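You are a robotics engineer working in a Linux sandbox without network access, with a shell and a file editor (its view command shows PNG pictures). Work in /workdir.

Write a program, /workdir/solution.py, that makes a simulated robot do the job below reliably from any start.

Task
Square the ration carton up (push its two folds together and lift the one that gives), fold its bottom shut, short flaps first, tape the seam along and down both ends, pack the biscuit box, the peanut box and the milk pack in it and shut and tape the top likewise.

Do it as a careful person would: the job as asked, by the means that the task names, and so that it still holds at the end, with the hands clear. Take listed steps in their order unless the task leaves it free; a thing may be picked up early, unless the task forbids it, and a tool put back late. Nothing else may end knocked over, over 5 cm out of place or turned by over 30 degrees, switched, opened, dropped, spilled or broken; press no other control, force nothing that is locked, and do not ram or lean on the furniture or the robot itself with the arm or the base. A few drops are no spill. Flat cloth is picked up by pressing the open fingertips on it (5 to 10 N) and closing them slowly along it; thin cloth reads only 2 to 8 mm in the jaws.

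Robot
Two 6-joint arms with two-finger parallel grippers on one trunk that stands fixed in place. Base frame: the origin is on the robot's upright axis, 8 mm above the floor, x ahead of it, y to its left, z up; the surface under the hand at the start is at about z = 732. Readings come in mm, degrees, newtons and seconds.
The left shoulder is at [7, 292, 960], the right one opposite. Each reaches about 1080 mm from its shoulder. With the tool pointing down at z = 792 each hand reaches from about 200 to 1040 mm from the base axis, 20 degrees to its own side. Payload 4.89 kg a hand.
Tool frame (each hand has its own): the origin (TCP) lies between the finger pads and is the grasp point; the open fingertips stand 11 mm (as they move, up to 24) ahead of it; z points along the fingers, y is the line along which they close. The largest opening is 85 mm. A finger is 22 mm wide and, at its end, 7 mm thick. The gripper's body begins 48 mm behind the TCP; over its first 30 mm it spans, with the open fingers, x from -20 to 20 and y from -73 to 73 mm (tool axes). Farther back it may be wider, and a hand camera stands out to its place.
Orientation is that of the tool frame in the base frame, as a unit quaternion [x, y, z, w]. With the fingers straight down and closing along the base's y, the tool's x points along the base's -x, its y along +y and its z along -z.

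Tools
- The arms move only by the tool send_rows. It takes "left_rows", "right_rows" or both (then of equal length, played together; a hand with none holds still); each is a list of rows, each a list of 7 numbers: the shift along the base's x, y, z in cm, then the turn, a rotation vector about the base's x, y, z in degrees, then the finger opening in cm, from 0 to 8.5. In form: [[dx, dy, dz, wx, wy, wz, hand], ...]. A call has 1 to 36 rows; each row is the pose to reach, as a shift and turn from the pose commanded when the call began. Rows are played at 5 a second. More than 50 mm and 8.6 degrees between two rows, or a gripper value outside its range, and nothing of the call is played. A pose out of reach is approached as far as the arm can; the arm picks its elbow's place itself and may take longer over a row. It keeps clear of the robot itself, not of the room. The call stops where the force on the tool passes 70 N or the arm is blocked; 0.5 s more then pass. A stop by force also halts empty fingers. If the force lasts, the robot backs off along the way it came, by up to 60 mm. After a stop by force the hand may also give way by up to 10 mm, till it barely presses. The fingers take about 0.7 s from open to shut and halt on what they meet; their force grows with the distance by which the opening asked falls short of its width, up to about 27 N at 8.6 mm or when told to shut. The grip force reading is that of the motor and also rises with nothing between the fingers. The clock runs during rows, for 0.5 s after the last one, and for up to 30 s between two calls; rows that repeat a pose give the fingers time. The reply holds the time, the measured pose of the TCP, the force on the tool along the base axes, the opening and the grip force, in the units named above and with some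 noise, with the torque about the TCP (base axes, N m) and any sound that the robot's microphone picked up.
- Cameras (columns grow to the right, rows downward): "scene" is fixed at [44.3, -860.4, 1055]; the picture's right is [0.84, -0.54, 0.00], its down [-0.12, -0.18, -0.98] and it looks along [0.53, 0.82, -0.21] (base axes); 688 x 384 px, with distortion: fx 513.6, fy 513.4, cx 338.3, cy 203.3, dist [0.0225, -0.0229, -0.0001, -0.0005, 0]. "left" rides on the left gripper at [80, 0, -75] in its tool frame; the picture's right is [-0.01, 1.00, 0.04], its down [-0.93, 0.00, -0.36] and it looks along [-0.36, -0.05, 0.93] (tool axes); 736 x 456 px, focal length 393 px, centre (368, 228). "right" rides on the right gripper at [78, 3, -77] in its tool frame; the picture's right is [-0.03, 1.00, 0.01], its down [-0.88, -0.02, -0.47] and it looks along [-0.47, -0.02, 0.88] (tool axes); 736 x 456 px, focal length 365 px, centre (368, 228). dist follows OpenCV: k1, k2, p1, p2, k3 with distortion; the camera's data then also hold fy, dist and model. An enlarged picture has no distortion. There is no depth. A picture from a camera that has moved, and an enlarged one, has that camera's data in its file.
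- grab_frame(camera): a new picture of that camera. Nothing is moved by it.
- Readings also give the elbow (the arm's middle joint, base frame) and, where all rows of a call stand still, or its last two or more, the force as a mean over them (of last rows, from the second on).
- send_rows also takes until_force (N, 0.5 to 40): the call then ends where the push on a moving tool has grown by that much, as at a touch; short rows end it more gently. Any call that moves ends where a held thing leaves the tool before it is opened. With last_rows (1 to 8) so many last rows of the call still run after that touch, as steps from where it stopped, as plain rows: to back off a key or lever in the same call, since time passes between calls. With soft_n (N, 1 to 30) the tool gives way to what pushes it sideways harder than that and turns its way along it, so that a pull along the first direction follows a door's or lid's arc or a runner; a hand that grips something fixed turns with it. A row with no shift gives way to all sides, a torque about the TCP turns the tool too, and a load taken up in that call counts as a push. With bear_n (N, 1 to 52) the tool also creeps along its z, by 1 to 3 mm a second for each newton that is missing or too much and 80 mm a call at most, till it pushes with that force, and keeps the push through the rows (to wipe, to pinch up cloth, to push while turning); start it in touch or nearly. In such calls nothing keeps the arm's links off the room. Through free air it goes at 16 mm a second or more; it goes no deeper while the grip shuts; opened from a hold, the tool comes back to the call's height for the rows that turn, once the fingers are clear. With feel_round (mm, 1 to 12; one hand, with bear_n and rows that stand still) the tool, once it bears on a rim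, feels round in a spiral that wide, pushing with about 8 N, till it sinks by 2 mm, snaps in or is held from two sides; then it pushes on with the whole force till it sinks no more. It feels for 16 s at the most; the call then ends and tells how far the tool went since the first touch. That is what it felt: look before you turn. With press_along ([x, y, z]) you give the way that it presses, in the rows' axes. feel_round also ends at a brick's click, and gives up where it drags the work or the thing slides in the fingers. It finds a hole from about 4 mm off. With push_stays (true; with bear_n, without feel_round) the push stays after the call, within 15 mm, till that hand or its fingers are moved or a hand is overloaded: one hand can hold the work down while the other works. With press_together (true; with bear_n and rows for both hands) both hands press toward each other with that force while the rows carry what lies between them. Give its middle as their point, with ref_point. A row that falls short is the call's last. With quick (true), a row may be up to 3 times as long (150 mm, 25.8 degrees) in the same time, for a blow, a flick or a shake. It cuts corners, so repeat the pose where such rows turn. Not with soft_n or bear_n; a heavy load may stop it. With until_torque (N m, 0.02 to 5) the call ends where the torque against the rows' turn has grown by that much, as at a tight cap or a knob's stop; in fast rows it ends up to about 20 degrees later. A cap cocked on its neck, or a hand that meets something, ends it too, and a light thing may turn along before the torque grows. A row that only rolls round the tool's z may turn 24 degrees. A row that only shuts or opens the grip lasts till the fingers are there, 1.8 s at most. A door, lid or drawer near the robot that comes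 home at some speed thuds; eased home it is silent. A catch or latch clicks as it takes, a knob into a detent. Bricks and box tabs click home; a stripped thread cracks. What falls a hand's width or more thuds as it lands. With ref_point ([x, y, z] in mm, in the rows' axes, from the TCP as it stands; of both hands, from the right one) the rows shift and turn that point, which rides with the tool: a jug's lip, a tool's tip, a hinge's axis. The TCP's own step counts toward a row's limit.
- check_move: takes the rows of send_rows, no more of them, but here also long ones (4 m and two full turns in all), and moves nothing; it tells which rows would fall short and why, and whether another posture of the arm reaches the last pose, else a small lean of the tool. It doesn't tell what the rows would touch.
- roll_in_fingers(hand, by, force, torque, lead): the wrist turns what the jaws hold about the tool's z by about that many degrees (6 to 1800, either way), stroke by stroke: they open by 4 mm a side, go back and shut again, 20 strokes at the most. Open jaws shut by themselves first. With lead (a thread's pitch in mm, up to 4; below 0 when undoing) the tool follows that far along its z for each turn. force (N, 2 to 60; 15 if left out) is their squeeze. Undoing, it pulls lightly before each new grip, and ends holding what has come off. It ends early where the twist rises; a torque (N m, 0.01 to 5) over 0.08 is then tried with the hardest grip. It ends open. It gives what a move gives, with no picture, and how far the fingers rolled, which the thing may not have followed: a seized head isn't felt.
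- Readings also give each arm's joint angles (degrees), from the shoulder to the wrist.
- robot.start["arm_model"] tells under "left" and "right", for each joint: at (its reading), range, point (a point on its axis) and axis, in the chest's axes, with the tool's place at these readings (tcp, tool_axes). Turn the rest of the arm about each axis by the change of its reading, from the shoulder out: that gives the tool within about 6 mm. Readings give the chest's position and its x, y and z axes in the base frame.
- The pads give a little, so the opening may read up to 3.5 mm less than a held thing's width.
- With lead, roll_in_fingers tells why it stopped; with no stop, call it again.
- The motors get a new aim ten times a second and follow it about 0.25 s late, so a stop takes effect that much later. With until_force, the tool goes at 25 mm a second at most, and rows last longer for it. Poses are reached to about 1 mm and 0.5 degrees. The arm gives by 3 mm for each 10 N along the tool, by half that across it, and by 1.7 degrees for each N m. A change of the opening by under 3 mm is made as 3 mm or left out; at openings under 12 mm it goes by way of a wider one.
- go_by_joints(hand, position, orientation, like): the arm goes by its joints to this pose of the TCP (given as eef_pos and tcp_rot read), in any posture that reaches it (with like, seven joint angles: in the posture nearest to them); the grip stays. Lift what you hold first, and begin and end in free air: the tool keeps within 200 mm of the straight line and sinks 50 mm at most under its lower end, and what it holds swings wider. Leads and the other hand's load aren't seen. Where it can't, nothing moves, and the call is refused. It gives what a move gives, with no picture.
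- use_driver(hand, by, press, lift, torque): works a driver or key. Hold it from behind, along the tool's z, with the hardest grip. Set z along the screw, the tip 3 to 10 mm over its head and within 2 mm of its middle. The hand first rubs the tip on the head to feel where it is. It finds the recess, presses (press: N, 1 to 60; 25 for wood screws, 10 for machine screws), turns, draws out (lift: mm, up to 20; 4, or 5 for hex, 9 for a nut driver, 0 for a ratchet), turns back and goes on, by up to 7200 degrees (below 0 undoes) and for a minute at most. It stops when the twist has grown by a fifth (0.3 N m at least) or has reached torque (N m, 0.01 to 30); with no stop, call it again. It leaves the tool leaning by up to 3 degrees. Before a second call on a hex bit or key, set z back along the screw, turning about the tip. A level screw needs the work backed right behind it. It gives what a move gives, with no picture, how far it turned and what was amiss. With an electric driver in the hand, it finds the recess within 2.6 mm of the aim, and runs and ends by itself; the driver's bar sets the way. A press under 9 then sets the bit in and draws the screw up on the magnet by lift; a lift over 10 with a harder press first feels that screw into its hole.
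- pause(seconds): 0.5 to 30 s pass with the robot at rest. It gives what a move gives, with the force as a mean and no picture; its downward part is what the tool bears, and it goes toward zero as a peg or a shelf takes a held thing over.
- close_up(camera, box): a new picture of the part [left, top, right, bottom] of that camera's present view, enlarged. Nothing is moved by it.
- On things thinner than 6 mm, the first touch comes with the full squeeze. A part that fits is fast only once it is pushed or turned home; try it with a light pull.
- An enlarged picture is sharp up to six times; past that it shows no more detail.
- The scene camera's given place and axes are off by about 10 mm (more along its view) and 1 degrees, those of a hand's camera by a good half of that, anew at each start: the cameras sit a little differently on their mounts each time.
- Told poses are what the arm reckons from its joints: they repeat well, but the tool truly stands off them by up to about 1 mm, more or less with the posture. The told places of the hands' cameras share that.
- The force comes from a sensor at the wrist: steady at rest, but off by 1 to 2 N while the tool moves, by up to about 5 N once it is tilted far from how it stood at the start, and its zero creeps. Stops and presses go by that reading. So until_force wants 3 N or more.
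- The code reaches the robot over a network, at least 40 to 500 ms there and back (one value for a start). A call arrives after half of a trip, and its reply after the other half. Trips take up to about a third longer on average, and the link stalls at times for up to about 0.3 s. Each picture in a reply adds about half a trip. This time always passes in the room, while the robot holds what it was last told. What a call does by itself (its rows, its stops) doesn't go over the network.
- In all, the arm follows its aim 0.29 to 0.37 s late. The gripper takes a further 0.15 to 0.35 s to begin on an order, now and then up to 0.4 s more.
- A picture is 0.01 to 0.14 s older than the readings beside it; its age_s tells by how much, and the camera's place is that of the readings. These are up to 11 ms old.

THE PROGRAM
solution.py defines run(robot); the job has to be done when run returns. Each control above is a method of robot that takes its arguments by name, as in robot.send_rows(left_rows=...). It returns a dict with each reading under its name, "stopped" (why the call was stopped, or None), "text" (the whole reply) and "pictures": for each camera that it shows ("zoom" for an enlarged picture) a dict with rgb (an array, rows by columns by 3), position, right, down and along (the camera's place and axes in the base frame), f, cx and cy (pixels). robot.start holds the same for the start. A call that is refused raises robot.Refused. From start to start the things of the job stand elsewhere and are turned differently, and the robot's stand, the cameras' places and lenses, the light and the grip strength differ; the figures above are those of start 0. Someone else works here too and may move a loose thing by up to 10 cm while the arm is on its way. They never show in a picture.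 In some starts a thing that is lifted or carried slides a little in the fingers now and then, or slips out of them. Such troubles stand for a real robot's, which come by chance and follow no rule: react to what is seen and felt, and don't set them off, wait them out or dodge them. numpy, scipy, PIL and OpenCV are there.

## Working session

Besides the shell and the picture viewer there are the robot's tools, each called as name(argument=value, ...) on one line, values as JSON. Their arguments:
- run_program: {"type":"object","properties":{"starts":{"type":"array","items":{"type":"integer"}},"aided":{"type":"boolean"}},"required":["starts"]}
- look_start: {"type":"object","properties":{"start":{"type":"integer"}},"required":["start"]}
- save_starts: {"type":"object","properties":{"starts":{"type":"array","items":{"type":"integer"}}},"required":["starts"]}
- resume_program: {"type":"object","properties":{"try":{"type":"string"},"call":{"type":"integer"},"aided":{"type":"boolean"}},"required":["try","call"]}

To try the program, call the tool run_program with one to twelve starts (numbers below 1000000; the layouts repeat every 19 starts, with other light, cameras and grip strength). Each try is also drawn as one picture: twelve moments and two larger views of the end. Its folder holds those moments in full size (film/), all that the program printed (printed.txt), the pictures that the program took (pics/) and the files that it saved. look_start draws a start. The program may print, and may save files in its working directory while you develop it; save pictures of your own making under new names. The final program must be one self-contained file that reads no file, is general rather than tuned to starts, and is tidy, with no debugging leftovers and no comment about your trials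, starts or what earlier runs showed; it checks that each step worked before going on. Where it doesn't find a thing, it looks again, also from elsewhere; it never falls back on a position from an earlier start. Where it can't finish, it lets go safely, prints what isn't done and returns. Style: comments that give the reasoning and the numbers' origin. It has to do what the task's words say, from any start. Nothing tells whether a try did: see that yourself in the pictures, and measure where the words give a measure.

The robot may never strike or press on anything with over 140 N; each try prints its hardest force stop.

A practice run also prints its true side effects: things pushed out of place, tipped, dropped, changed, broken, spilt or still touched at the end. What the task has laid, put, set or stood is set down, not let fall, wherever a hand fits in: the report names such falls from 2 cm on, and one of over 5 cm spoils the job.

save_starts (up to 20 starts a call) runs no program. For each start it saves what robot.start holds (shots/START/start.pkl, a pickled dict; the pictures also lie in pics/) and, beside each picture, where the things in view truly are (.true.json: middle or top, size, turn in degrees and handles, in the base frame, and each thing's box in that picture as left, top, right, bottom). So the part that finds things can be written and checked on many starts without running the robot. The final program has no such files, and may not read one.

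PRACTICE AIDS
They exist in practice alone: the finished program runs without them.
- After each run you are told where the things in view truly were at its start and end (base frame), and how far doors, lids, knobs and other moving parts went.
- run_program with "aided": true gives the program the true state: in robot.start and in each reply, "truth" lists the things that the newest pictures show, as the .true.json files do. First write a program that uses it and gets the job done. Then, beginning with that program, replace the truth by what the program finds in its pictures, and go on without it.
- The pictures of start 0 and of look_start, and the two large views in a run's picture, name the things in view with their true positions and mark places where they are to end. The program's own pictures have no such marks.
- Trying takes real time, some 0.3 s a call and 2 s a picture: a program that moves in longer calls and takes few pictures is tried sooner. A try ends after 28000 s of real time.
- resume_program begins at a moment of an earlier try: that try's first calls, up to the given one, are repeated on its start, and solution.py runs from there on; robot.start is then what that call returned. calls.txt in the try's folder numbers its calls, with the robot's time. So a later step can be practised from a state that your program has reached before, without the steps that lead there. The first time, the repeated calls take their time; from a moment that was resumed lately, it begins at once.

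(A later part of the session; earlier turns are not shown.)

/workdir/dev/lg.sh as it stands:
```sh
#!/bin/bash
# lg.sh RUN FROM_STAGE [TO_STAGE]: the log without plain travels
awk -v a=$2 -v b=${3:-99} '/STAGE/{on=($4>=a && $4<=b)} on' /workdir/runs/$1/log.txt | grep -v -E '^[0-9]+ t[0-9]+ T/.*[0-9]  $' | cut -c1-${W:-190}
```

```bash
cd /workdir && cat src/d_vision.py
```

```text
# --------------------------------------------------------------------------------------- vision
# Things are first spotted by their colours on maps of the table that all views are projected onto.
# A model's outline is then fitted to the edges in those views. The scene camera is not used: the
# hands' cameras can be calibrated by moving them, and they can go where the view is clear.

def ramp(value, low, high):
    return np.clip((value - low) / (high - low), 0, 1)


def sample(image, pixels, outside=0):
    pixels = np.clip(pixels, -9, 9999).astype(np.float32)
    return cv2.remap(image, pixels[..., 0], pixels[..., 1], cv2.INTER_LINEAR, borderValue=outside)


class Camera:
    """What has been learnt of one hand's camera: its colour cast and how far off it sits on its mount."""
    SPREAD = np.array([5, 5, 5, 0.6, 0.6, 0.6])         # the stated errors of its place and axes

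    def __init__(self):
        self.casts, self.error = [], np.zeros(6)


DIRECTIONS = np.array([d / norm(d) for d in itertools.product((-1.0, 0.0, 1.0), repeat=3) if any(d)])


class View:
    """One picture, how much each pixel looks like each colour, and which pixels the robot hides."""

    def __init__(self, camera, picture, robot_balls):
        self.camera, self.focal = camera, picture["f"]
        self.centre = np.array([picture["cx"], picture["cy"]]) - 0.5
        self.told = np.eye(4)
        self.told[:3] = np.array([picture[key] for key in ("right", "down", "along", "position")]).T
        self.rgb = cv2.GaussianBlur(np.asarray(picture["rgb"], np.float32), (0, 0), 0.7)
        self.free = np.ones(self.rgb.shape[:2], np.float32)
        for ball in robot_balls:
            self.blank(self.free, ball[:3] + (ball[3] + 5) * DIRECTIONS)

        # Ratios of the channels do not depend on shading. The first views are wide ones, mostly of grey
        # steel and floor, so their median ratio is the cast. Glare and deep shadow have no colour.
        ratios = -np.diff(np.log(self.rgb + 4), axis=2)
        lit = (self.rgb.max(2) > 14) & (self.rgb.min(2) < 235)
        if len(camera.casts) < 4:
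            camera.casts.append(np.median(ratios[lit & (self.free > 0) & (abs(ratios).max(2) < 0.45)], axis=0))
        red, yellow = np.moveaxis((ratios - np.median(camera.casts, axis=0)) * lit[..., None], 2, 0)
        # In these terms card is about (0.2, 0.3), its print (-0.1, 0.3), red things (0.7, 0.1), the
        # biscuit box (0.2, 1.2), tape (0.4, 0.8) and the milk pack's band (-0.3, -0.5).
        warmth = red + yellow
        self.colour = {"warm": ramp(warmth, 0.08, 0.3), "green": ramp(yellow - red, 0.2, 0.35) * ramp(red, 0.08, 0),
                       "red": ramp(red, 0.25, 0.45) * ramp(red - yellow, -0.05, 0.15),
                       "yellow": ramp(yellow - 1.5 * red, 0.3, 0.6), "blue": ramp(warmth, -0.3, -0.6),
                       "tape": ramp(warmth, 0.65, 0.9)}
        for name in ("red", "yellow", "green"):             # fill in the lettering
            self.colour[name] = cv2.morphologyEx(self.colour[name], cv2.MORPH_CLOSE, np.ones((9, 9)))
        self.colour["blue"] = cv2.dilate(self.colour["blue"], np.ones((15, 15)))    # from above it is a thin line
        self.colour["card"] = np.maximum(self.colour["warm"], self.colour["green"]) * (
            1 - np.maximum(self.colour["red"], self.colour["yellow"]))

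    def pose(self):
        return self.told @ shift(*self.camera.error[:3]) @ turn(self.camera.error[3:])

    def project(self, points):
        pose = self.pose()
        seen = (points - pose[:3, 3]) @ pose[:3, :3]
        return self.centre + self.focal * seen[..., :2] / np.maximum(seen[..., 2:], 1)

    def depth(self, points):
        return (points - self.told[:3, 3]) @ self.told[:3, 2]

    def blank(self, mask, points):
        points = points[self.depth(points) > 30]
        if len(points) > 2:
            cv2.fillConvexPoly(mask, cv2.convexHull(self.project(points).astype(np.int32)), 0)


def looks_like(views, colour, points, taken=()):
    """From 0 to 1 for each of a grid of points, and the less the fewer views show it. Pixels of the
    taken blocks belong to something else."""
    total = weight = 0
    for view in views:
        pixels, free = view.project(points), view.free.copy()
        for block in taken:
            view.blank(free, block.corners())
        free = sample(free, pixels)
        total, weight = total + free * sample(view.colour[colour], pixels), weight + free
    return total / (0.8 * weight + 0.2 * len(views))


FAINT = 0.08                # a template scores up to this much on the bare table


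def spot(views, patches, table, near, reach, yaws, taken=()):
    """The best place for a template within reach of a point, and its score up to 1. A patch is
    (colour, x, y, z, length, width, weight), with a negative weight where the colour must not be."""
    cell = 6.0
    half = int(max(np.hypot(abs(x) + a / 2, abs(y) + b / 2) for _, x, y, _, a, b, _ in patches) / cell) + 1
    ticks = cell * np.arange(-int(reach / cell) - half, int(reach / cell) + half + 1)
    xs, ys = np.meshgrid(near[0] + ticks, near[1] + ticks)
    maps = {(colour, z): looks_like(views, colour, np.dstack([xs, ys, np.full_like(xs, table + z)]), taken)
            for colour, z in {(patch[0], patch[3]) for patch in patches}}
    dx, dy = np.meshgrid(*2 * [cell * np.arange(-half, half + 1)])
    off_table = (xs < 210) | (np.hypot(xs, ys) > 1350)      # on the robot's own bench, or far out of reach
    best = (-np.inf, None)
    for yaw in yaws:
        u, v = dx * cosd(yaw) + dy * sind(yaw), dy * cosd(yaw) - dx * sind(yaw)
        kernels = dict.fromkeys(maps, 0)
        for colour, x, y, z, length, width, weight in patches:
            inside = (abs(u - x) <= length / 2) & (abs(v - y) <= width / 2)
            kernels[colour, z] = kernels[colour, z] + weight * inside / inside.sum()
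        score = sum(cv2.filter2D(maps[key], -1, kernels[key]) for key in maps)[half:-half, half:-half]
        score[off_table[half:-half, half:-half]] = -1
        row, column = np.add(np.unravel_index(score.argmax(), score.shape), half)
        if score.max() > best[0]:
            best = (score.max(), place(xs[row, column], ys[row, column], table, yaw))
    return best[1], best[0] / sum(max(patch[6], 0) for patch in patches)


def slab(colour, length, width, z, x=0.0, gap=14):
    """Patches for a level rectangle of one colour with none of it around."""
    around = [(colour, x + s * (length / 2 + gap), 0, z, 14, width, -0.2) for s in (1, -1)]
    around += [(colour, x, s * (width / 2 + gap), z, length, 14, -0.2) for s in (1, -1)]
    return [(colour, x, 0, z, length, width, 1)] + around


def cuboid(size, pose=np.eye(4)):
    return Block(pose, size).corners()


def drum(radius, bottom, top, centre=ROLL):
    return np.array([(centre[0] + radius * cosd(a), centre[1] + radius * sind(a), z)
                     for a in range(0, 360, 15) for z in (bottom, top)])


class Shape:
    """How a thing looks: patches to spot it by, and convex solids, each (colour, corners), to fit.
    The solids may depend on sizes, which the fit may change by about their spread."""

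    def __init__(self, patches, solids, period, sizes=(), spread=()):
        self.patches, self.solids, self.period, self.sizes, self.spread = patches, solids, period, sizes, spread


def carton_shape(rim, short, long):
    """The standing carton, about square, its upper flaps at about those angles inward from upright."""
    def solids(corner, *angles):
        parts = [np.vstack([cuboid((LENGTH, 2 * SIDE, rim)), cuboid((2 * END, WIDTH, rim - SHORT_DROP))])]
        for azimuth, angle in zip((0, 180, 90, 270), angles):
            out, half, crease = (SIDE, LENGTH / 2, rim) if azimuth % 180 else (END, WIDTH / 2 - 3, rim - SHORT_DROP)
            parts.append(cuboid((BOARD, 2 * half, FLAP), turn(Z, azimuth) @ shift(out - BOARD / 2, 0, crease) @ turn(Y, -angle)))
        return [("card", corners + corners[:, 1:2] * cosd(corner) * X) for corners in parts]

    return Shape(slab("card", 2 * END, 2 * SIDE, 15) + slab("card", 2 * END, 2 * SIDE, rim), solids, 180,
                 (90, short, short, long, long), (2, 3, 3, 8, 8))


def on_end_shape(way):
    """The taped carton after the first of the two quarter turns in that way."""
    pose = shift(z=END) @ turn(Y, -90 * way) @ shift(z=-HEIGHT / 2)
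    solids = [(colour, apply(pose, corners)) for colour, corners in carton_shape(RIM_UPRIGHT, 0, 0).solids(90, 0, 0, 0, 0)]
    length, middle = HEIGHT / 2 + SPAN, -way * FLAP / 2
    return Shape(slab("card", length, 2 * SIDE, 15, middle) + slab("card", length, 2 * SIDE, 2 * END, middle),
                 lambda corner: [(colour, corners + (corners[:, 2:] - END) * cosd(corner) * Y) for colour, corners in solids],
                 360, (90,), (2,))


def tube_solids(angle):
    """The two long boards, and what lies between the short ones."""
    top = shift(WIDTH * cosd(angle), 0, WIDTH * sind(angle))
    low = cuboid((2 * END, 2 * (SPAN - SHORT_DROP), 0), shift(z=BOARD))[::2]
    return [("card", np.vstack([low, apply(top, low)]))] + [
        ("card", cuboid((LENGTH, 2 * SPAN, BOARD), pose)) for pose in (shift(), top @ shift(z=BOARD))]


def box_shape(patches, colour, *size):
    """Glare can bleach a box, but the rim of its top always shows. Sizes vary by some percent."""
    return Shape(patches, lambda *size: [(colour, cuboid(size)), (None, cuboid(size)[1::2])], 180, size, 0.06 * np.array(size))


# The print lies on the long wall next to the fold that gives, which tells the flat's ends apart. The flat
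# gapes by 2 degrees, and the boards stop just short of the creases.
FLAT_SECTION = ((-103, 2.5), (-103, 7.5), (244, 6.5), (244, 11.5))
FLAT = Shape(slab("card", *FLAT_SIZE[:2], 8, WIDTH / 2) + [("green", WIDTH, 5, 8, 160, 40, 0.3), ("green", -30, 5, 8, 110, 40, -0.2)],
             lambda: [("card", np.array([(x, y, z) for x, z in FLAT_SECTION for y in (-SPAN, SPAN)]))], 360)
TUBE = Shape(slab("card", 2 * END, 2 * SPAN, 10) + slab("card", 2 * END, 2 * SPAN, 2 * SIDE - 5), tube_solids, 360, (89,), (10,))
GUN = Shape([("red", *ROLL, 53, 50, 50, 1), ("warm", *ROLL, 53, 84, 84, 0.5), ("red", *HANDLE[:2, 3], 34, 110, 18, 1)]
            + [("red", ROLL[0] + 48 * cosd(a), ROLL[1] + 48 * sind(a), 53, 12, 12, -0.1) for a in range(-120, 121, 60)]
            + [("red", -95, HANDLE[1, 3] + side, 34, 90, 10, -0.3) for side in (-28, 28)],
            lambda: [("warm", drum(ROLL_RADIUS, 4, ROLL_TOP)), ("red", drum(HUB_RADIUS, ROLL_TOP, ROLL_TOP)),
                     ("red", cuboid(HANDLE_SIZE, HANDLE))], 360)
# The leaflet bears two rows of four brown drawings on white.
LEAFLET = Shape([("warm", up * sind(LEAFLET_LEAN), y, up * cosd(LEAFLET_LEAN), 24, 60, weight)
                 for y in (-158, -55, 48, 151) for up, weight in ((14, -0.6), (68, 1), (138, -1), (210, 1), (280, -0.4))], None, 360)
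# The milk pack is as pale as the table but for its blue band, so it is fitted to edges of any colour.
GOODS = {"biscuit box": box_shape(slab("yellow", 115, 46, 34), "warm", 115, 46, 40),
         "peanut box": box_shape(slab("red", 85, 50, 28), "warm", 85, 50, 34),
         "milk pack": box_shape([("blue", 0, 0, z, 34, 34, 1) for z in (8, 26)] + [("blue", 0, 0, 26, 130, 130, -2)],
                                None, 40, 33, 95)}


def outline_marks(view, solids, reach):
    """Cut the solids' outlines into short pieces and find the edge within reach, in mm, of each.
    Returns the pieces' middles as weights on all corners, their normals, the edges' pixels and
    strengths."""
    pixels = [view.project(corners) for _, corners in solids]
    hulls = [cv2.convexHull(p.astype(np.float32), returnPoints=False).ravel() for p in pixels]
    firsts, lowest = np.cumsum([0] + [len(p) for p in pixels]), min(corners[:, 2].min() for _, corners in solids)
    marks = []
    for k, (colour, corners) in enumerate(solids):
        depth = view.depth(corners)
        if depth.min() < 40:
            continue
        pieces = []
        for a, b in zip(hulls[k], np.roll(hulls[k], -1)):
            # The table mirrors a wall, so the wall's foot may show no edge.
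            at_foot = np.ptp(corners[:, 2]) > 25 and corners[[a, b], 2].max() < lowest + 1
            count = 0 if at_foot else min(40, int(norm(pixels[k][b] - pixels[k][a]) / 16 + 0.7))
            for part in (np.arange(count) + 0.5) / max(count, 1):
                weights = np.zeros(firsts[-1])
                weights[firsts[k] + np.array([a, b])] = 1 - part, part
                pieces.append((weights, (pixels[k][b] - pixels[k][a]) / count))
        if not pieces:
            continue
        weights, runs = map(np.array, zip(*pieces))
        middles = weights @ np.concatenate(pixels)
        normals = runs[:, ::-1] * (1, -1) / norm(runs, axis=1, keepdims=True)
        span = max(3, round(reach * view.focal / depth.mean()))
        across = np.arange(-span - 2, span + 2.1, 0.5)
        lines = middles[:, None] + across[:, None] * normals[:, None]

        def profile(image):
            return np.mean([sample(image, lines + along * runs[:, None]) for along in np.linspace(-0.4, 0.4, 7)], axis=0)

        # The steepest change of the picture gives the place; the thing's colour has to end there.
        shade = np.sqrt(profile(view.rgb))
        strength = norm(shade[:, 5:-3] - shade[:, 3:-5], axis=2)
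        if colour:
            match = profile(view.colour[colour])
            strength = strength * np.maximum(match[:, :-8] - match[:, 8:], 0) ** 2
        offsets = across[4:-4]
        peak = (strength / (1 + (offsets / span) ** 2)).argmax(1)
        around = strength ** 2 * (abs(offsets - offsets[peak, None]) <= 1) + 1e-12
        found = middles + normals * ((around * offsets).sum(1) / around.sum(1))[:, None]
        shown = sample(view.free, middles[:, None] + np.array([[-5], [5]]) * normals[:, None]).min(1) > 0.99
        for other, (its_colour, _) in enumerate(solids):    # no edge shows against a part of the same colour
            if colour and its_colour == colour and other != k:
                hull = pixels[other][hulls[other]].astype(np.float32)
                shown &= [cv2.pointPolygonTest(hull, tuple(point), True) < -1 for point in middles + 3 * normals]
        strength = strength[np.arange(len(peak)), peak] * (sample(view.free, found[:, None] + 3 * normals[:, None])[:, 0] > 0.99)
        marks.append([values[shown] for values in (weights, normals, found, strength)])
    return [np.concatenate(values) for values in zip(*marks)]


def fit(views, model, guess, spread, reaches=(16, 8, 4), cameras=()):
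    """Fit model(values), a list of solids in the base frame, and the mounts of the cameras named.
    Returns the values and the share of the outline in view that lies on an edge."""
    values, count = np.array(guess, float), len(guess)

    def errors(unknowns):
        for k, camera in enumerate(cameras):
            camera.error = unknowns[count + 6 * k:count + 6 * k + 6]
        corners = np.concatenate([corners for _, corners in model(unknowns[:count])])
        return np.concatenate([((view.project(corners).T @ weights.T - found.T) * normals.T).sum(0) * (strength > 0.08)
                               for view, (weights, normals, found, strength) in marks])

    def cost(unknowns):
        # Far-off edges count less and less; the guesses hold whatever the edges leave open.
        off = errors(unknowns)
        return np.concatenate([np.sign(off) * soft * np.sqrt(np.log1p((off / soft) ** 2)), (unknowns[:count] - guess) / spread]
                              + [2 * camera.error / Camera.SPREAD for camera in cameras])

    for reach in reaches:
        marks = [(view, outline_marks(view, model(values), reach)) for view in views]
        marks, soft = [(view, found) for view, found in marks if found and len(found[0])], reach / 5
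        if not marks:
            return values, 0.0
        unknowns = least_squares(cost, np.concatenate([values] + [c.error for c in cameras]), max_nfev=12, xtol=1e-5).x
        values, off = unknowns[:count], errors(unknowns)
    on_edge = (abs(off) < 1.6) & np.concatenate([found[3] > 0.08 for _, found in marks])
    return values, on_edge.sum() / (len(on_edge) + 2)


def settle(views, shape, pose, sizes=None, rise=0.01, **options):
    """Fit a thing that stands on the table, whose height is known to rise. Returns pose, sizes and support."""
    def model(values):
        return [(colour, apply(pose @ place(*values[:4]), corners)) for colour, corners in shape.solids(*values[4:])]

    guess = (0, 0, 0, 0, *(shape.sizes if sizes is None else sizes))
    values, support = fit(views, model, guess, (20, 20, rise, 10, *shape.spread), **options)
    return pose @ place(*values[:4]), values[4:], support


def rim_guesses(views, pose, size):
    """A few poses and sizes near a first guess at which the picture changes most across a box's upper rim."""
    grid = np.array(list(itertools.product(range(-30, 31, 4), range(-30, 31, 4), (0.95, 1.05), range(0, 180, 10), (0.95, 1.05))))
    inner, outer = (outline(size[0] + gap, size[1] + gap, count=5).reshape(4, 5, 3)[:, 1:].reshape(-1, 3) for gap in (-7, 7))
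    x, y = np.vstack([inner, outer]).T[:2]
    x, cos, sin = x * grid[:, 4:], cosd(grid[:, 3:4]), sind(grid[:, 3:4])
    points = apply(pose, np.dstack([grid[:, :1] + x * cos - y * sin, grid[:, 1:2] + x * sin + y * cos, grid[:, 2:3] * size[2] + 0 * x]))
    score = 0
    for view in views:
        pixels = view.project(points)
        shade = np.sqrt(sample(view.rgb, pixels)).reshape(-1, 2, 4, 4, 3)
        free = sample(view.free, pixels).reshape(-1, 2, 4, 4).min((1, 3))
        step = norm(shade[:, 0].mean(2) - shade[:, 1].mean(2), axis=2)
        # The top's border is of one plain colour all round.
        uneven = norm(shade[:, 0] - shade[:, 0].mean((1, 2), keepdims=True), axis=3).mean(2)
        score = score + (free * np.log((step + 1) / (uneven + 1))).sum(1)
    guesses = []
    for _ in range(5):
        best = grid[score.argmax()]
        guesses.append((pose @ place(best[0], best[1], 0, best[3]), np.multiply(size, (best[4], 1, best[2]))))
        score[(abs(grid[:, :2] - best[:2]).max(1) < 7) & (abs(wrap(grid[:, 3] - best[3], 180)) < 25)] = -np.inf
    return guesses


def find(views, shape, table, near, reach, taken=(), yaws=None):
    """Spot a thing and fit it. Returns pose, sizes and support, which is 0 where its colour is missing."""
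    pose, score = spot(views, shape.patches, table, near, reach, range(0, shape.period, 6) if yaws is None else yaws, taken)
    if score < FAINT:
        return pose, shape.sizes, 0.0
    if shape not in GOODS.values():
        return settle(views, shape, pose)
    return max((settle(views, shape, *guess, reaches=(7, 4)) for guess in rim_guesses(views, pose, shape.sizes)),
               key=lambda result: result[2] - abs(result[1] / shape.sizes - 1).max())


def bare_share(views, carton, points, normal):
    """The share of those points on the tape's track at which a face of the carton is in plain view and changes its
    colour at neither edge of the track. Glare can hide tape, so the best view counts."""
    across = TAPE_WIDTH / 2 + np.array([-10, -6, 6, 10])
    grid = apply(carton, np.array(points)[:, None] + np.append(across, -across)[:, None] * Y)
    contrast, plain = 0, False
    for view in views:
        rays, pixels = view.pose()[:3, 3] - grid.mean(1), view.project(grid)
        facing = rays @ carton[:3, :3] @ normal / norm(rays, axis=1) * (sample(view.free, pixels).min(1) > 0.99)
        steps = np.diff(np.log(sample(view.rgb, pixels) + 4).reshape(-1, 2, 2, 2, 3).mean(3), axis=2)[:, :, 0]
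        contrast, plain = np.maximum(contrast, norm(steps, axis=2).max(1) * (facing > 0.25)), plain | (facing > 0.4)
    return np.mean(plain & (contrast < 0.13))       # bare card gives up to 0.1, tape from 0.25 on


def fit_held_gun(views, tool, grip):
    """The grip as it is now, and its support. The gun can pivot between the pads and slide along them."""
    solids = GUN.solids()[::2] + [("tape", drum(ROLLER_RADIUS, ROLLER[2] - TAPE_WIDTH / 2, ROLLER[2] + TAPE_WIDTH / 2, ROLLER))]

    def gun(values):
        return shift(*values[:3]) @ shift(z=12) @ turn(values[3:]) @ shift(z=-12) @ inv(grip)

    def model(values):
        return [(colour, apply(tool @ gun(values), corners)) for colour, corners in solids]

    values, support = max((fit(views, model, (0, 0, 0, 0, pivot, 0), (2, 0.7, 2, 0.3, 5, 0.3), (12, 6, 4))
                           for pivot in (0, 5, 10, 16)), key=lambda result: result[1])
    return inv(gun(values)), support
```

```bash
cd /workdir && cat src/f_scene.py; cat dev/mk.sh dev/tail.py dev/st.py dev/t15.py
```

```text
# ------------------------------------------------------------------------------------ the scene

OTHER = {"left": "right", "right": "left"}


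def nearer_hand(point):
    """The gun lies far out on the right; for all else the left arm has the freer side."""
    return "left" if point[1] > -200 else "right"


class Scene:
    """Where the things are, kept up to date by looking."""

    def __init__(self, hands):
        self.hands = hands
        self.table = 738.0          # the stated height, good to 10 mm until it has been seen and felt
        self.pose, self.sizes, self.blocks = {}, {}, {}
        self.shapes = {"gun": GUN, **GOODS}
        self.calibration = None     # the views of the flat, and its pose in them

    def obstacles(self, *without):
        return [block for name, blocks in self.blocks.items() if name not in without for block in blocks]

    def travel(self, goals, *without, **options):
        self.hands.travel(goals, self.obstacles(*without), self.table, **options)

    def look(self, **wishes):
        """A view by each hand named, as (target, wish for the viewpoint). An idle hand makes way. If the arms
        cannot get there they try roomier poses, and at worst look from where they are."""
        for enough in (30, 90):
            poses = {hand: self.hands.aim[hand] if len(self.hands.load[hand]) else PARKED[hand] for hand in HANDS}
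            for hand, (target, wish) in wishes.items():
                poses[hand] = self.hands.viewpoint(hand, target, wish, poses[OTHER[hand]], self.obstacles(), self.table, enough)
            with contextlib.suppress(OutOfReach):
                self.travel({hand: poses[hand] for hand in HANDS if not len(self.hands.load[hand])}, opening=SHUT)
                break
        return [self.hands.view(hand) for hand in wishes]

    def look_with_both(self, target, azimuth, tilt, distance, roll):
        """The wish is for the left hand; the right one mirrors it."""
        return self.look(left=(target, (azimuth, tilt, distance, roll)), right=(target, (-azimuth, tilt, distance, -roll)))

    def look_round(self, hand, target, *wishes):
        """Views by one hand, each (azimuth from the arm's foot, tilt, distance)."""
        foot = np.degrees(np.arctan2(*(ARM_BASE[hand] - target)[1::-1]))
        return [self.look(**{hand: (target, (foot + azimuth, tilt, distance, foot + azimuth))})[0]
                for azimuth, tilt, distance in wishes]

    def keep(self, name, pose, sizes=()):
        self.pose[name], self.sizes[name] = pose, sizes
        makers = {"gun": gun_blocks, "leaflet": leaflet_blocks}
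        self.blocks[name] = makers[name](pose) if name in makers else [Block(pose.copy(), sizes)]

    def keep_carton(self, shape, pose, sizes=None):
        corners = np.concatenate([corners for _, corners in shape.solids(*(shape.sizes if sizes is None else sizes))])
        low, high = corners.min(0), corners.max(0)
        self.shapes["carton"], self.pose["carton"], self.sizes["carton"] = shape, pose, sizes
        self.blocks["carton"] = [Block(pose @ shift(*(low + high)[:2] / 2), (*(high - low)[:2], high[2]))]

    def survey(self):
        """Find everything. Until the leaflet is known, the hands stay above its height."""
        self.blocks["unknown"] = [Block(place(850, -150, self.table, 0), (1200, 1800, 255))]
        self.hands.grip(HANDS, SHUT)
        views = []
        for ahead, apart in ((520, 200), (830, 200), (380, 80), (680, 380)):
            views += self.look(**{hand: ((ahead, side * apart - 180, self.table), (180, 20, 560, 180))
                                  for hand, side in zip(HANDS, (1, -1))})
            flat, score = spot(views, FLAT.patches, self.table, (650, -150), 480, range(0, 360, 6))
            if len(views) > 2 and score > 0.4:
                break
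        else:
            raise Trouble("the flat carton was not found")

        # Seen from several sides and with the wrists rolled, the flat shows how the cameras really sit.
        middle = (flat @ FLAT_MIDDLE)[:3, 3]
        for wish in ((140, 28, 540, 230), (110, 38, 560, 120), (80, 22, 470, 20), (150, 20, 310, 150)):
            views += self.look_with_both(middle, *wish)
        flat, _, _ = settle(views, FLAT, flat, rise=15, reaches=(30, 16, 8, 4), cameras=list(self.hands.cameras.values()))
        self.table, self.calibration = flat[2, 3], (views[:], flat.copy())
        self.keep_carton(FLAT, flat)

        for attempt, side in enumerate((0, -250, 250)):
            views += self.look_with_both(middle + (300, side, 60), 160, 35, 600, 170)
            leaflet, score = spot(views, LEAFLET.patches, self.table, middle, 520, range(-90, 91, 3), self.blocks["carton"])
            if score > 0.3:
                break
        else:
            raise Trouble("the leaflet, which the arms have to keep clear of, was not found")
        self.keep("leaflet", leaflet)
        self.blocks["unknown"] = [Block(place(850, -150, self.table, 0), (1200, 1800, 110))]
        for name in ("gun", *GOODS):
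            self.search(name, views, middle)
        del self.blocks["unknown"]

    def set_table(self, height):
        """Take over the height that was felt, which also tells how far forward the cameras sit."""
        if self.calibration:
            (views, flat), self.calibration = self.calibration, None
            settle(views, FLAT, shift(z=height - flat[2, 3]) @ flat, cameras=list(self.hands.cameras.values()))
        for pose in list(self.pose.values()) + [block.pose for block in self.obstacles()]:
            pose[2, 3] += height - self.table
        self.table = height

    def bench(self):
        under = [block.corners() for name in ("carton", "gun", *GOODS) for block in self.blocks[name][:1]]
        return Bench(self.table, np.vstack(under + [apply(self.pose["leaflet"], outline(0, LEAFLET_WIDTH))]))

    def search(self, name, views, middle):
        """Spot a small thing in the views so far and confirm it from close by; failing that, look over
        more of the table."""
        shape, wrong = self.shapes[name], []
        for dx, dy in ((0, 380), (0, -380), (-200, 300), (250, 300), (250, -300), (-200, -300)):
            taken = self.obstacles("unknown", "leaflet", name) + wrong[-2:]
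            pose, score = spot(views, shape.patches, self.table, middle, 560, range(0, shape.period, 10), taken)
            if score > FAINT and self.locate(name, pose):
                return
            wrong.append(Block(pose, (90, 90, 60)))
            views += self.look_round("left" if dy > 0 else "right", middle + (dx, dy, 0), (0, 35, 480))
        raise Trouble(f"the {name} was not found")

    def locate(self, name, near):
        """Measure a small thing from close by. Tells whether it is there, within 130 mm of that pose."""
        shape, target = self.shapes[name], near[:3, 3] + 30 * Z
        hand, distance = nearer_hand(target), 400 if name == "gun" else 300
        views, best = [], (None, None, 0)
        for sides in (((50, 38), (-50, 38), (0, 10)), ((0, 45), (110, 30), (-110, 30))):
            views += self.look_round(hand, target, *[(*side, distance) for side in sides])
            for some in {len(views), 3}:    # the newest views alone tell more if it was moved meanwhile
                found = find(views[-some:], shape, self.table, target, 130, self.obstacles("unknown", "leaflet", name))
                best = max(best, found, key=lambda result: result[2])
            if best[2] > 0.7:
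                break
        if best[2] > 0.55:
            self.keep(name, *best[:2])
        return best[2] > 0.55

    def locate_carton(self, *others):
        """Measure the carton, which the last step has left about as it is known to be, or in one of the other shapes."""
        expected, views = self.pose["carton"], []
        for wish in ((120, 40, 480, 120), (165, 35, 540, 165), (70, 35, 540, 70)):
            views += self.look_with_both(self.blocks["carton"][0].corners().mean(0), *wish)
            found = [(self.shapes["carton"], *settle(views, self.shapes["carton"], expected))]
            if found[0][3] < 0.6:
                yaws = yaw_of(expected) + np.arange(-60, 61, 6)
                found += [(shape, *find(views[-4:], shape, self.table, expected[:3, 3], 150, yaws=yaws))
                          for shape in (self.shapes["carton"], *others)]
            shape, pose, sizes, support = max(found, key=lambda result: result[3])
            if support > (0.6 if len(views) < 6 else 0.4):
                return self.keep_carton(shape, pose, sizes)
        raise Trouble("the carton does not look as it should")

    def find_again(self, name):
        if name == "carton":
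            self.locate_carton()
        elif not self.locate(name, self.pose[name]):
            last = self.pose[name][:3, 3]
            self.search(name, self.look_round(nearer_hand(last), last, (30, 25, 520), (-30, 25, 520)), self.pose["carton"][:3, 3])

    def still_there(self, name, hands):
        """How well the cameras of those hands, from where they are, see a thing in its known place."""
        views, shape, known = [self.hands.view(hand) for hand in hands], self.shapes[name], self.pose[name]
        pose, _, support = settle(views, shape, known, self.sizes[name], reaches=(8, 4))
        if name in GOODS:           # a box that has moved lengthwise still fits with its long edges
            elsewhere, _, better = find(views, shape, self.table, known[:3, 3], 110, self.obstacles("leaflet", name))
            pose = elsewhere if better > support + 0.05 else pose
        return support if norm((pose - known)[:3, 3]) < 9 else 0.0

    def glance(self, name):
        """See that a small thing is where it was, and find it again if not."""
        target = self.pose[name][:3, 3] + 30 * Z
        hand = nearer_hand(target)
        self.look_round(hand, target, (0, 25, 320))
        if self.still_there(name, [hand]) < 0.5:
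            self.find_again(name)

    def looks_bare(self, rim):
        """Whether the far end, the seam or the near end is seen to lack tape."""
        carton, top, yaw = self.pose["carton"], top_of(rim), yaw_of(self.pose["carton"])
        views = [self.look(left=(apply(carton, [(end * END, 0, top - 20)])[0], (yaw + 90 - 90 * end, 45, 270, yaw - 60)))[0]
                 for end in (-1, 1)]
        down = top - np.linspace(12, 52, 8)
        return any(bare_share(views, carton, points, normal) > 0.25 for points, normal in (
            ([(-END, 0, z) for z in down], -X), ([(x, 0, top) for x in np.linspace(-95, 95, 20)], Z), ([(END, 0, z) for z in down], X)))

#!/bin/bash
# mk.sh [stop]              -> solution.py with the dev tail (stops before that stage)
# mk.sh resume RUN STAGE [stop] -> the same, beginning from a saved state; prints the call number
# mk.sh final               -> the plain program
cd /workdir; cat src/*.py > solution.py
if [ "$1" != final ]; then
  cat dev/tail.py >> solution.py
  if [ "$1" = resume ]; then
    echo "_STATE='$(base64 -w0 runs/$2/state$(printf %02d $3).pkl)'" >> solution.py; grep "STAGE $3 " runs/$2/log.txt; shift 3
  fi
  [ -n "$1" ] && echo "_STOP=$1" >> solution.py
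  [ -n "$2" ] && cat "$2" >> solution.py
fi
python3 -c "exec(open('solution.py').read())"


# ---- dev only: record views, trace calls, save the state at each stage
import pickle as _pk, time as _time, traceback as _tb, inspect as _ins, io as _io, base64 as _b64
_D={'views':[],'n':0,'truth':[],'T':{},'fits':[]}; _STATE=_NONE=None; _STOP=999
def _P(p): return '(%.1f %.1f %.1f %.1f)'%(*p[:3,3],yaw_of(p))
def _wrap(owner,name,after):
    old=owner[name] if isinstance(owner,dict) else getattr(owner,name)
    def new(*a,**k):
        r=old(*a,**k); after(r,*a,**k); return r
    if isinstance(owner,dict): owner[name]=new
    else: setattr(owner,name,new)
def _tag():
    return '/'.join([f.function for f in _ins.stack(0) if f.function not in('new','_tag','_view','_note','look','look_round','look_with_both','view','run','_run','<module>','note','move','<lambda>','<listcomp>','go','hover_both','_fit','_run_code','_run_module_as_main')][:3]).replace('travel/travel','T')
def _angles(T):
    T={t['name'].replace('ration carton ',''):t for t in T}; g=lambda n:'%d'%T[n]['now'] if n in T and 'now' in T[n] else '-'; c=T.get('ration carton')
    return 'W'+g('right wall')+' B '+' '.join(g(x+' bottom flap') for x in('left','right','front','back'))+' T '+' '.join(g(x+' top flap') for x in('left','right','front','back'))+(' C%s y%s t%s'%([int(x) for x in c['centre']],c['yaw'],c['tilt']) if c else '')+(' M%s'%((np.array(T['left wall']['centre'])+T['right wall']['centre'])/2) if 'left wall' in T and 'right wall' in T else '')
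def _note(r,s,reply):
    _D['n']+=1
    if reply.get('truth') and reply.get('pictures'):
        _D['truth'].append((_D['n'],reply['truth'])); a=_angles(reply['truth'])
        for t in reply['truth']:
            if 'carton' not in t['name'] and t['centre'][2]<900:
                c=(np.array(t['centre']),t.get('yaw'),t.get('tilt')); o=_D['T'].get(t['name'],c); _D['T'][t['name']]=c
                if norm(o[0]-c[0])>12: _LOG.write('%d = MOVED %s %s -> %s\n'%(_D['n'],t['name'],o,c))
        if a!=_D.get('a') and a.count('-')<14: _LOG.write('%d = %s\n'%(_D['n'],a)); _D['a']=a
    x=[l for l in reply['text'].split('\n') if l.startswith('stopped') or 'out of reach' in l or 'would meet' in l]
    if 'left_eef_pos' not in reply and not reply.get('pictures') and ('hand would' in reply['text'] or _D['n']<8): _say('CHECK',_tag(),reply['text'][:150].replace('\n',' | '))
    if 'left_eef_pos' in reply:
        F=lambda h:'(%.1f %.1f %.1f)'%tuple(s.force(h))
        _LOG.write('%d t%.0f %s L%s R%s w %.1f %.1f %s %s\n'%(_D['n'],reply['clock'],_tag(),F('left'),F('right'),s.width('left'),s.width('right'),reply.get('heard',''),[l.replace('the force on the tool changed by as much as was asked','touch').split('; the commanded')[0][:200] for l in x] or ''))
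def _view(v,s,hand): v.n=_D['n']; _D['views'].append(dict(n=_D['n'],hand=hand,tag=_tag(),balls=np.vstack([s.balls(h) for h in HANDS]),poses={h:s.pose(h) for h in HANDS},known=dict(_D['job'].scene.pose)))
def _say(*a): _LOG.write('%d # %s\n'%(_D['n'],' '.join(map(str,a))))
def _fit(r,views,shape,pose,*a,**k):
    if 'find' in _tag().split('/') or 'genexpr' in _tag(): return
    _say('fit',_tag(),_P(r[0]),np.round(r[1],1),'%.2f'%r[2],'from',_P(pose) if np.ndim(pose) else '')
    _D['fits'].append(dict(n=_D['n'],tag=_tag(),views=[v.n for v in views],solids=[(c,apply(r[0],q)) for c,q in shape.solids(*r[1])],pose=r[0],sizes=r[1],support=r[2],start=pose))
_wrap(Hands,'note',_note); _wrap(Hands,'view',_view); _wrap(globals(),'settle',_fit); _wrap(globals(),'find',_fit)
_wrap(globals(),'spot',lambda r,*a,**k:_say('spot',_tag(),_P(r[0]),'%.2f'%r[1]))
_wrap(Job,'way',lambda r,s,n:_say('way',n,r,'%.0f'%s.steps[n].best(s.carton,s.scene.obstacles('carton'))[0]))
_wrap(globals(),'plan_erecting',lambda r,*a:_say('plan A %.0f'%r[0],_P(r[1])))
_wrap(globals(),'plan_work',lambda r,*a:_say('plan B %.0f'%r[0],_P(r[1]),r[3]))
_wrap(globals(),'plan_packing',lambda r,*a:'best' in _tag() or _say('plan pick %.0f'%r[0],r[1]))
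_wrap(globals(),'plan_filling',lambda r,*a:_say('plan C %.0f'%r[0],_P(r[1][-1]) if r[1] else 'stay'))
_wrap(Scene,'looks_bare',lambda r,*a:_say('tape bare',r))
_wrap(Job,'run_tape',lambda r,*a:_say('tape heard',r))
_wrap(Scene,'still_there',lambda r,s,n,h:_say('still',n,_tag(),'%.2f'%r))
_print=print
def print(*a,**k):
    _print(*a,**k)
    if '_LOG' in globals(): _say('PRINT',*a)
_wrap(Scene,'set_table',lambda r,s,h:_say('table %.1f'%h))
_wrap(globals(),'fit_held_gun',lambda r,v,t,g:_say('held gun',np.round(apply(g@inv(r[0]),[ROLLER])-ROLLER,1),'%.2f'%r[1]))
_wrap(globals(),'gun_raising',lambda r,*a:_say('raising',8*(len(r)-2)))
_cs=carton_shape
def carton_shape(*a):
    s=_cs(*a); s.args=a; return s
_oe=on_end_shape
def on_end_shape(*a):
    s=_oe(*a); s.args=a; return s
class _Save(_pk.Pickler):
    def persistent_id(s,o):
        if o is _D['job'].hands.robot: return ('robot',)
        if o is not None and o is _D['job'].scene.calibration: return ('name','_NONE')
        if isinstance(o,Shape) and hasattr(o,'args'): return ('shape',tuple(map(float,o.args)))
        if isinstance(o,(type,Shape)):
            for k,v in {**globals(),**GOODS}.items():
                if v is o and k!='Rotation': return ('name',k)
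class _Load(_pk.Unpickler):
    def persistent_load(s,p): return s.robot if p[0]=='robot' else (carton_shape if len(p[1])>1 else on_end_shape)(*p[1]) if p[0]=='shape' else {**globals(),**GOODS}[p[1]]
def _steps(job):
    job.steps={**closing_steps(),**(erecting_steps(job.order) if job.order else {}),**(taping_steps(job.slant) if job.slant is not None else {})}
_stages=Job.stages; _init=Job.__init__
def _new_init(job,robot):
    _init(job,robot); _D['job']=job; _D['first']=0
    if _STATE:
        u=_Load(_io.BytesIO(_b64.b64decode(_STATE))); u.robot=robot; _D['first'],_D['n'],d=u.load()
        for k in('hands','scene'): d[k].__dict__={**getattr(job,k).__dict__,**d[k].__dict__}
        job.__dict__.update(d); _steps(job); job.hands.reading={**job.hands.reading,**robot.start}
def _new_stages(job):
    def wrapped(k,name,f):
        def new():
            if _D['n']>950: raise KeyboardInterrupt
            if _D.get('k')==k: return f()
            _D['k']=k
            job.hands.reading={a:b for a,b in job.hands.reading.items() if a not in('pictures','truth','arm_model','text')}
            _Save(open('state%02d.pkl'%k,'wb')).dump((k,_D['n'],{a:b for a,b in job.__dict__.items() if a!='steps'}))
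            _say('STAGE',k,name)
            if k>=_STOP: raise KeyboardInterrupt
            f()
        return name,new
    return [wrapped(k,*s) for k,s in enumerate(_stages(job))][_D['first']:]
Job.__init__=_new_init; Job.stages=_new_stages
_run=run
def run(robot):
    global _LOG
    _LOG=open('log.txt','w',buffering=1); t=_time.time()
    try: _run(robot)
    except KeyboardInterrupt: pass
    except Exception: _tb.print_exc()
    job=_D.pop('job'); h,s=job.hands,job.scene
    _D.update(casts={k:c.casts for k,c in h.cameras.items()},error={k:c.error for k,c in h.cameras.items()},pose=s.pose,sizes=s.sizes)
    _pk.dump(_D,open('views.pkl','wb')); print('real',round(_time.time()-t))
exec(open('/workdir/dev/off.py').read()); exec(open('/workdir/dev/tail.py').read())
_LOG=open('/dev/null','w')
def load(run,k):
    u=_Load(open('runs/%s/state%02d.pkl'%(run,k),'rb')); u.robot=None; d=u.load()[2]; job=Job.__new__(Job); job.__dict__.update(d); _steps(job); _D['job']=job
    return job,pickle.load(open('runs/%s/views.pkl'%run,'rb'))
exec(open('/workdir/dev/off.py').read())
PL=np.array([(-42,-42),(-42,12),(50,25),(148,-45),(143,-58),(40,-50)],float)
allV=[];S={}
for run,ns in (('038_start2',range(428,441)),('038_start14',range(261,274)),('038_start16',range(273,286))):
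    V=load_views('runs/'+run,lambda r:r['n'] in ns)[1]; D=pickle.load(open('runs/%s/views.pkl'%run,'rb'))
    t=[t for n,T in D['truth'] if n in ns for t in T if 'gun' in t['name']]; print([(x['centre'],x['yaw'],x['tilt']) for x in t]); t=t[len(t)//2]
    P=place(*t['centre'][:2],D['pose']['carton'][2,3],t['yaw'])
    def model(v):
        F=P@place(*v[:4])@shift(36,0,28)@turn(X,180)@turn([v[4],v[5],0])@shift(-36,0,-28); pl=PL+v[6:].reshape(-1,2)
        return [(c,apply(F,q)) for c,q in (("warm",drum(ROLL_RADIUS,4,ROLL_TOP)),("red",cuboid((105,21,30),shift(-98,-18,13))),(None,np.c_[pl,0*pl[:,0]]))]
    v,s=fit(V,model,np.r_[0,0,3,0,0,0,np.zeros(12)],np.r_[20,20,3,10,4,4,np.full(12,3)],(24,16,8,6,4))
    print(np.round(v[:6],1),np.round(PL+v[6:].reshape(-1,2)).tolist(),s)
    for x in V[:3]: S[id(x)]=[model(v)]; allV.append(x)
draw(allV[::2][:4],lambda v:S[id(v)],cols=2,w=700)
```

```bash
cd /workdir && for r in 038_start2:200:216 038_start14:202:218 038_start16:210:226; do IFS=: read a b c <<< $r; echo == $a; W=170 dev/lg.sh $a $b $c; done; grep -n "slipped" runs/03[678]*/log.txt | cut -c1-150; cat dev/off.py
```

```text
== 038_start2
== 038_start14
== 038_start16
runs/036_start9/log.txt:250:186 # PRINT Letting go, because the load slipped from the fingers.
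runs/038_start14/log.txt:223:214 # PRINT Letting go, because the load slipped from the fingers.
runs/038_start16/log.txt:232:222 # PRINT Letting go, because the load slipped from the fingers.
runs/038_start2/log.txt:216:212 # PRINT Letting go, because the load slipped from the fingers.
runs/038_start7/log.txt:288:276 # PRINT Letting go, because the load slipped from the fingers.
"""Offline helpers: exec the sources, load saved views, draw models."""
import os,sys,glob,json,pickle,time,re
from PIL import Image
for f in sorted(glob.glob('/workdir/src/*.py')): exec(compile(open(f).read(),f,'exec'))
TR=pickle.load(open('/workdir/dev/truths.pkl','rb'))
TR[8].setdefault('ration carton',dict(centre=[331,-156,742],yaw=-62))
def picture(p):
    c=json.load(open(p[:-4]+'.json')); c['rgb']=np.array(Image.open(p).convert('RGB')); return c
def balls_of(rd):
    class R: start=rd
    h=Hands(R); return np.vstack([h.balls(k) for k in HANDS])
def old_views(d):
    log=pickle.load(open(d+'/log.pkl','rb')); cams={h:Camera() for h in HANDS}; V=[]
    for f in sorted(glob.glob(d+'/pics/*_[lr]*.png')):
        n,h=os.path.basename(f)[:-4].split('_'); V.append(View(cams[h],picture(f),balls_of([r for r in log[:int(n)+1] if 'left_eef_pos' in r][-1])))
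    return cams,V
def load_views(d,pick=lambda r:True,calibrated=True):
    cams={h:Camera() for h in HANDS}; V=[]
    D=pickle.load(open(d+'/views.pkl','rb'))
    for h in HANDS:
        cams[h].casts=list(D['casts'][h])
        if calibrated: cams[h].error=D['error'][h]
    files=sorted(glob.glob(d+'/pics/*_[lr]*.png'),key=lambda f:int(os.path.basename(f).split('_')[0]))[-len(D['views']):]
    for r,f in zip(D['views'],files):
        assert r['hand'] in f
        if pick(r):
            v=View(cams[r['hand']],picture(f),r['balls']); v.r=r; V.append(v)
    return cams,V
def true_pose(s,k):
    T=TR[s%19]; z=T['milk pack']['foot_top_z'][0]
    if k not in T: return None
    P=place(*T[k]['centre'][:2],z,T[k]['yaw'])
    return P@turn(Z,90)@shift(-96.5) if k=='leaflet' else P
def err(P,Q,period=360):
    if Q is None: return '[%d %d %d]'%(P[0,3],P[1,3],yaw_of(P))
    D=inv(Q)@P; return '(%.1f %.1f %.1f %.1f)'%(*D[:3,3],wrap(yaw_of(D),period))
def draw(views,solids,out='/workdir/dev/m.png',cols=3,w=620,marks=True):
    ims=[]
    for v in views:
        im=np.ascontiguousarray((255*(v.rgb/255)**0.8*(0.55+0.45*v.free[...,None])).astype(np.uint8))
        for group in (solids(v) if callable(solids) else solids):
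            for c,P in group:
                if ((P-v.told[:3,3])@v.told[:3,2]).min()>20: cv2.polylines(im,[cv2.convexHull((v.project(P)*16).astype(np.int32))],True,(0,255,255),1,cv2.LINE_AA,4)
            m=outline_marks(v,group,4) if marks else None
            if m:
                for p,s in zip(m[2],m[3]): cv2.circle(im,tuple(map(int,np.round(p))),2,(0,255,0) if s>0.08 else (255,0,255),-1)
        if hasattr(v,'r'): cv2.putText(im,'%d %s'%(v.r['n'],v.r['tag']),(4,18),0,0.6,(255,255,0),2)
        ims.append(cv2.resize(im,(w,w*456//736),interpolation=cv2.INTER_AREA))
    ims+=[0*ims[0]]*(-len(ims)%cols)
    Image.fromarray(np.vstack([np.hstack(ims[i:i+cols]) for i in range(0,len(ims),cols)])).save(out)
def posed(shape,P,sizes=None): return [(c,apply(P,q)) for c,q in shape.solids(*(shape.sizes if sizes is None else sizes))]
def leaf_solid(P): return [(None,apply(P@turn(Y,LEAFLET_LEAN),[(0,y,z) for y in(-210,210) for z in(0,297)]))]
```

```bash
cd /workdir && python3 dev/t15.py
```

```text
[([792.0, -387.0, 770.0], -48.0, 176), ([793.0, -385.0, 770.0], -48.0, 176), ([794.0, -384.0, 770.0], -48.0, 176), ([794.0, -383.0, 770.0], -48.0, 176), ([795.0, -382.0, 770.0], -49.0, 176)]
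[ 0.9 -1.   1.5  0.7  1.8  3. ] [[-39.0, -33.0], [-41.0, 19.0], [58.0, 25.0], [148.0, -43.0], [142.0, -53.0], [41.0, -49.0]] 0.45962732919254656
[([861.0, -581.0, 768.0], -78.0, 176), ([861.0, -581.0, 768.0], -78.0, 176), ([861.0, -581.0, 768.0], -78.0, 176), ([861.0, -581.0, 768.0], -78.0, 176), ([861.0, -581.0, 768.0], -78.0, 176)]
[ 0.2  0.5 -0.2  1.5 -0.8  3.4] [[-39.0, -32.0], [-40.0, 22.0], [63.0, 25.0], [147.0, -43.0], [142.0, -53.0], [40.0, -49.0]] 0.5112994350282486
[([693.0, -358.0, 767.0], -140.0, 176), ([694.0, -360.0, 767.0], -140.0, 174), ([695.0, -360.0, 767.0], -140.0, 175), ([694.0, -359.0, 767.0], -139.0, 176), ([696.0, -361.0, 767.0], -138.0, 174)]
[ 0.7 -0.8 -1.8  0.6 -2.8  2.5] [[-41.0, -34.0], [-41.0, 22.0], [62.0, 23.0], [146.0, -46.0], [142.0, -56.0], [41.0, -45.0]] 0.4755784061696658
```

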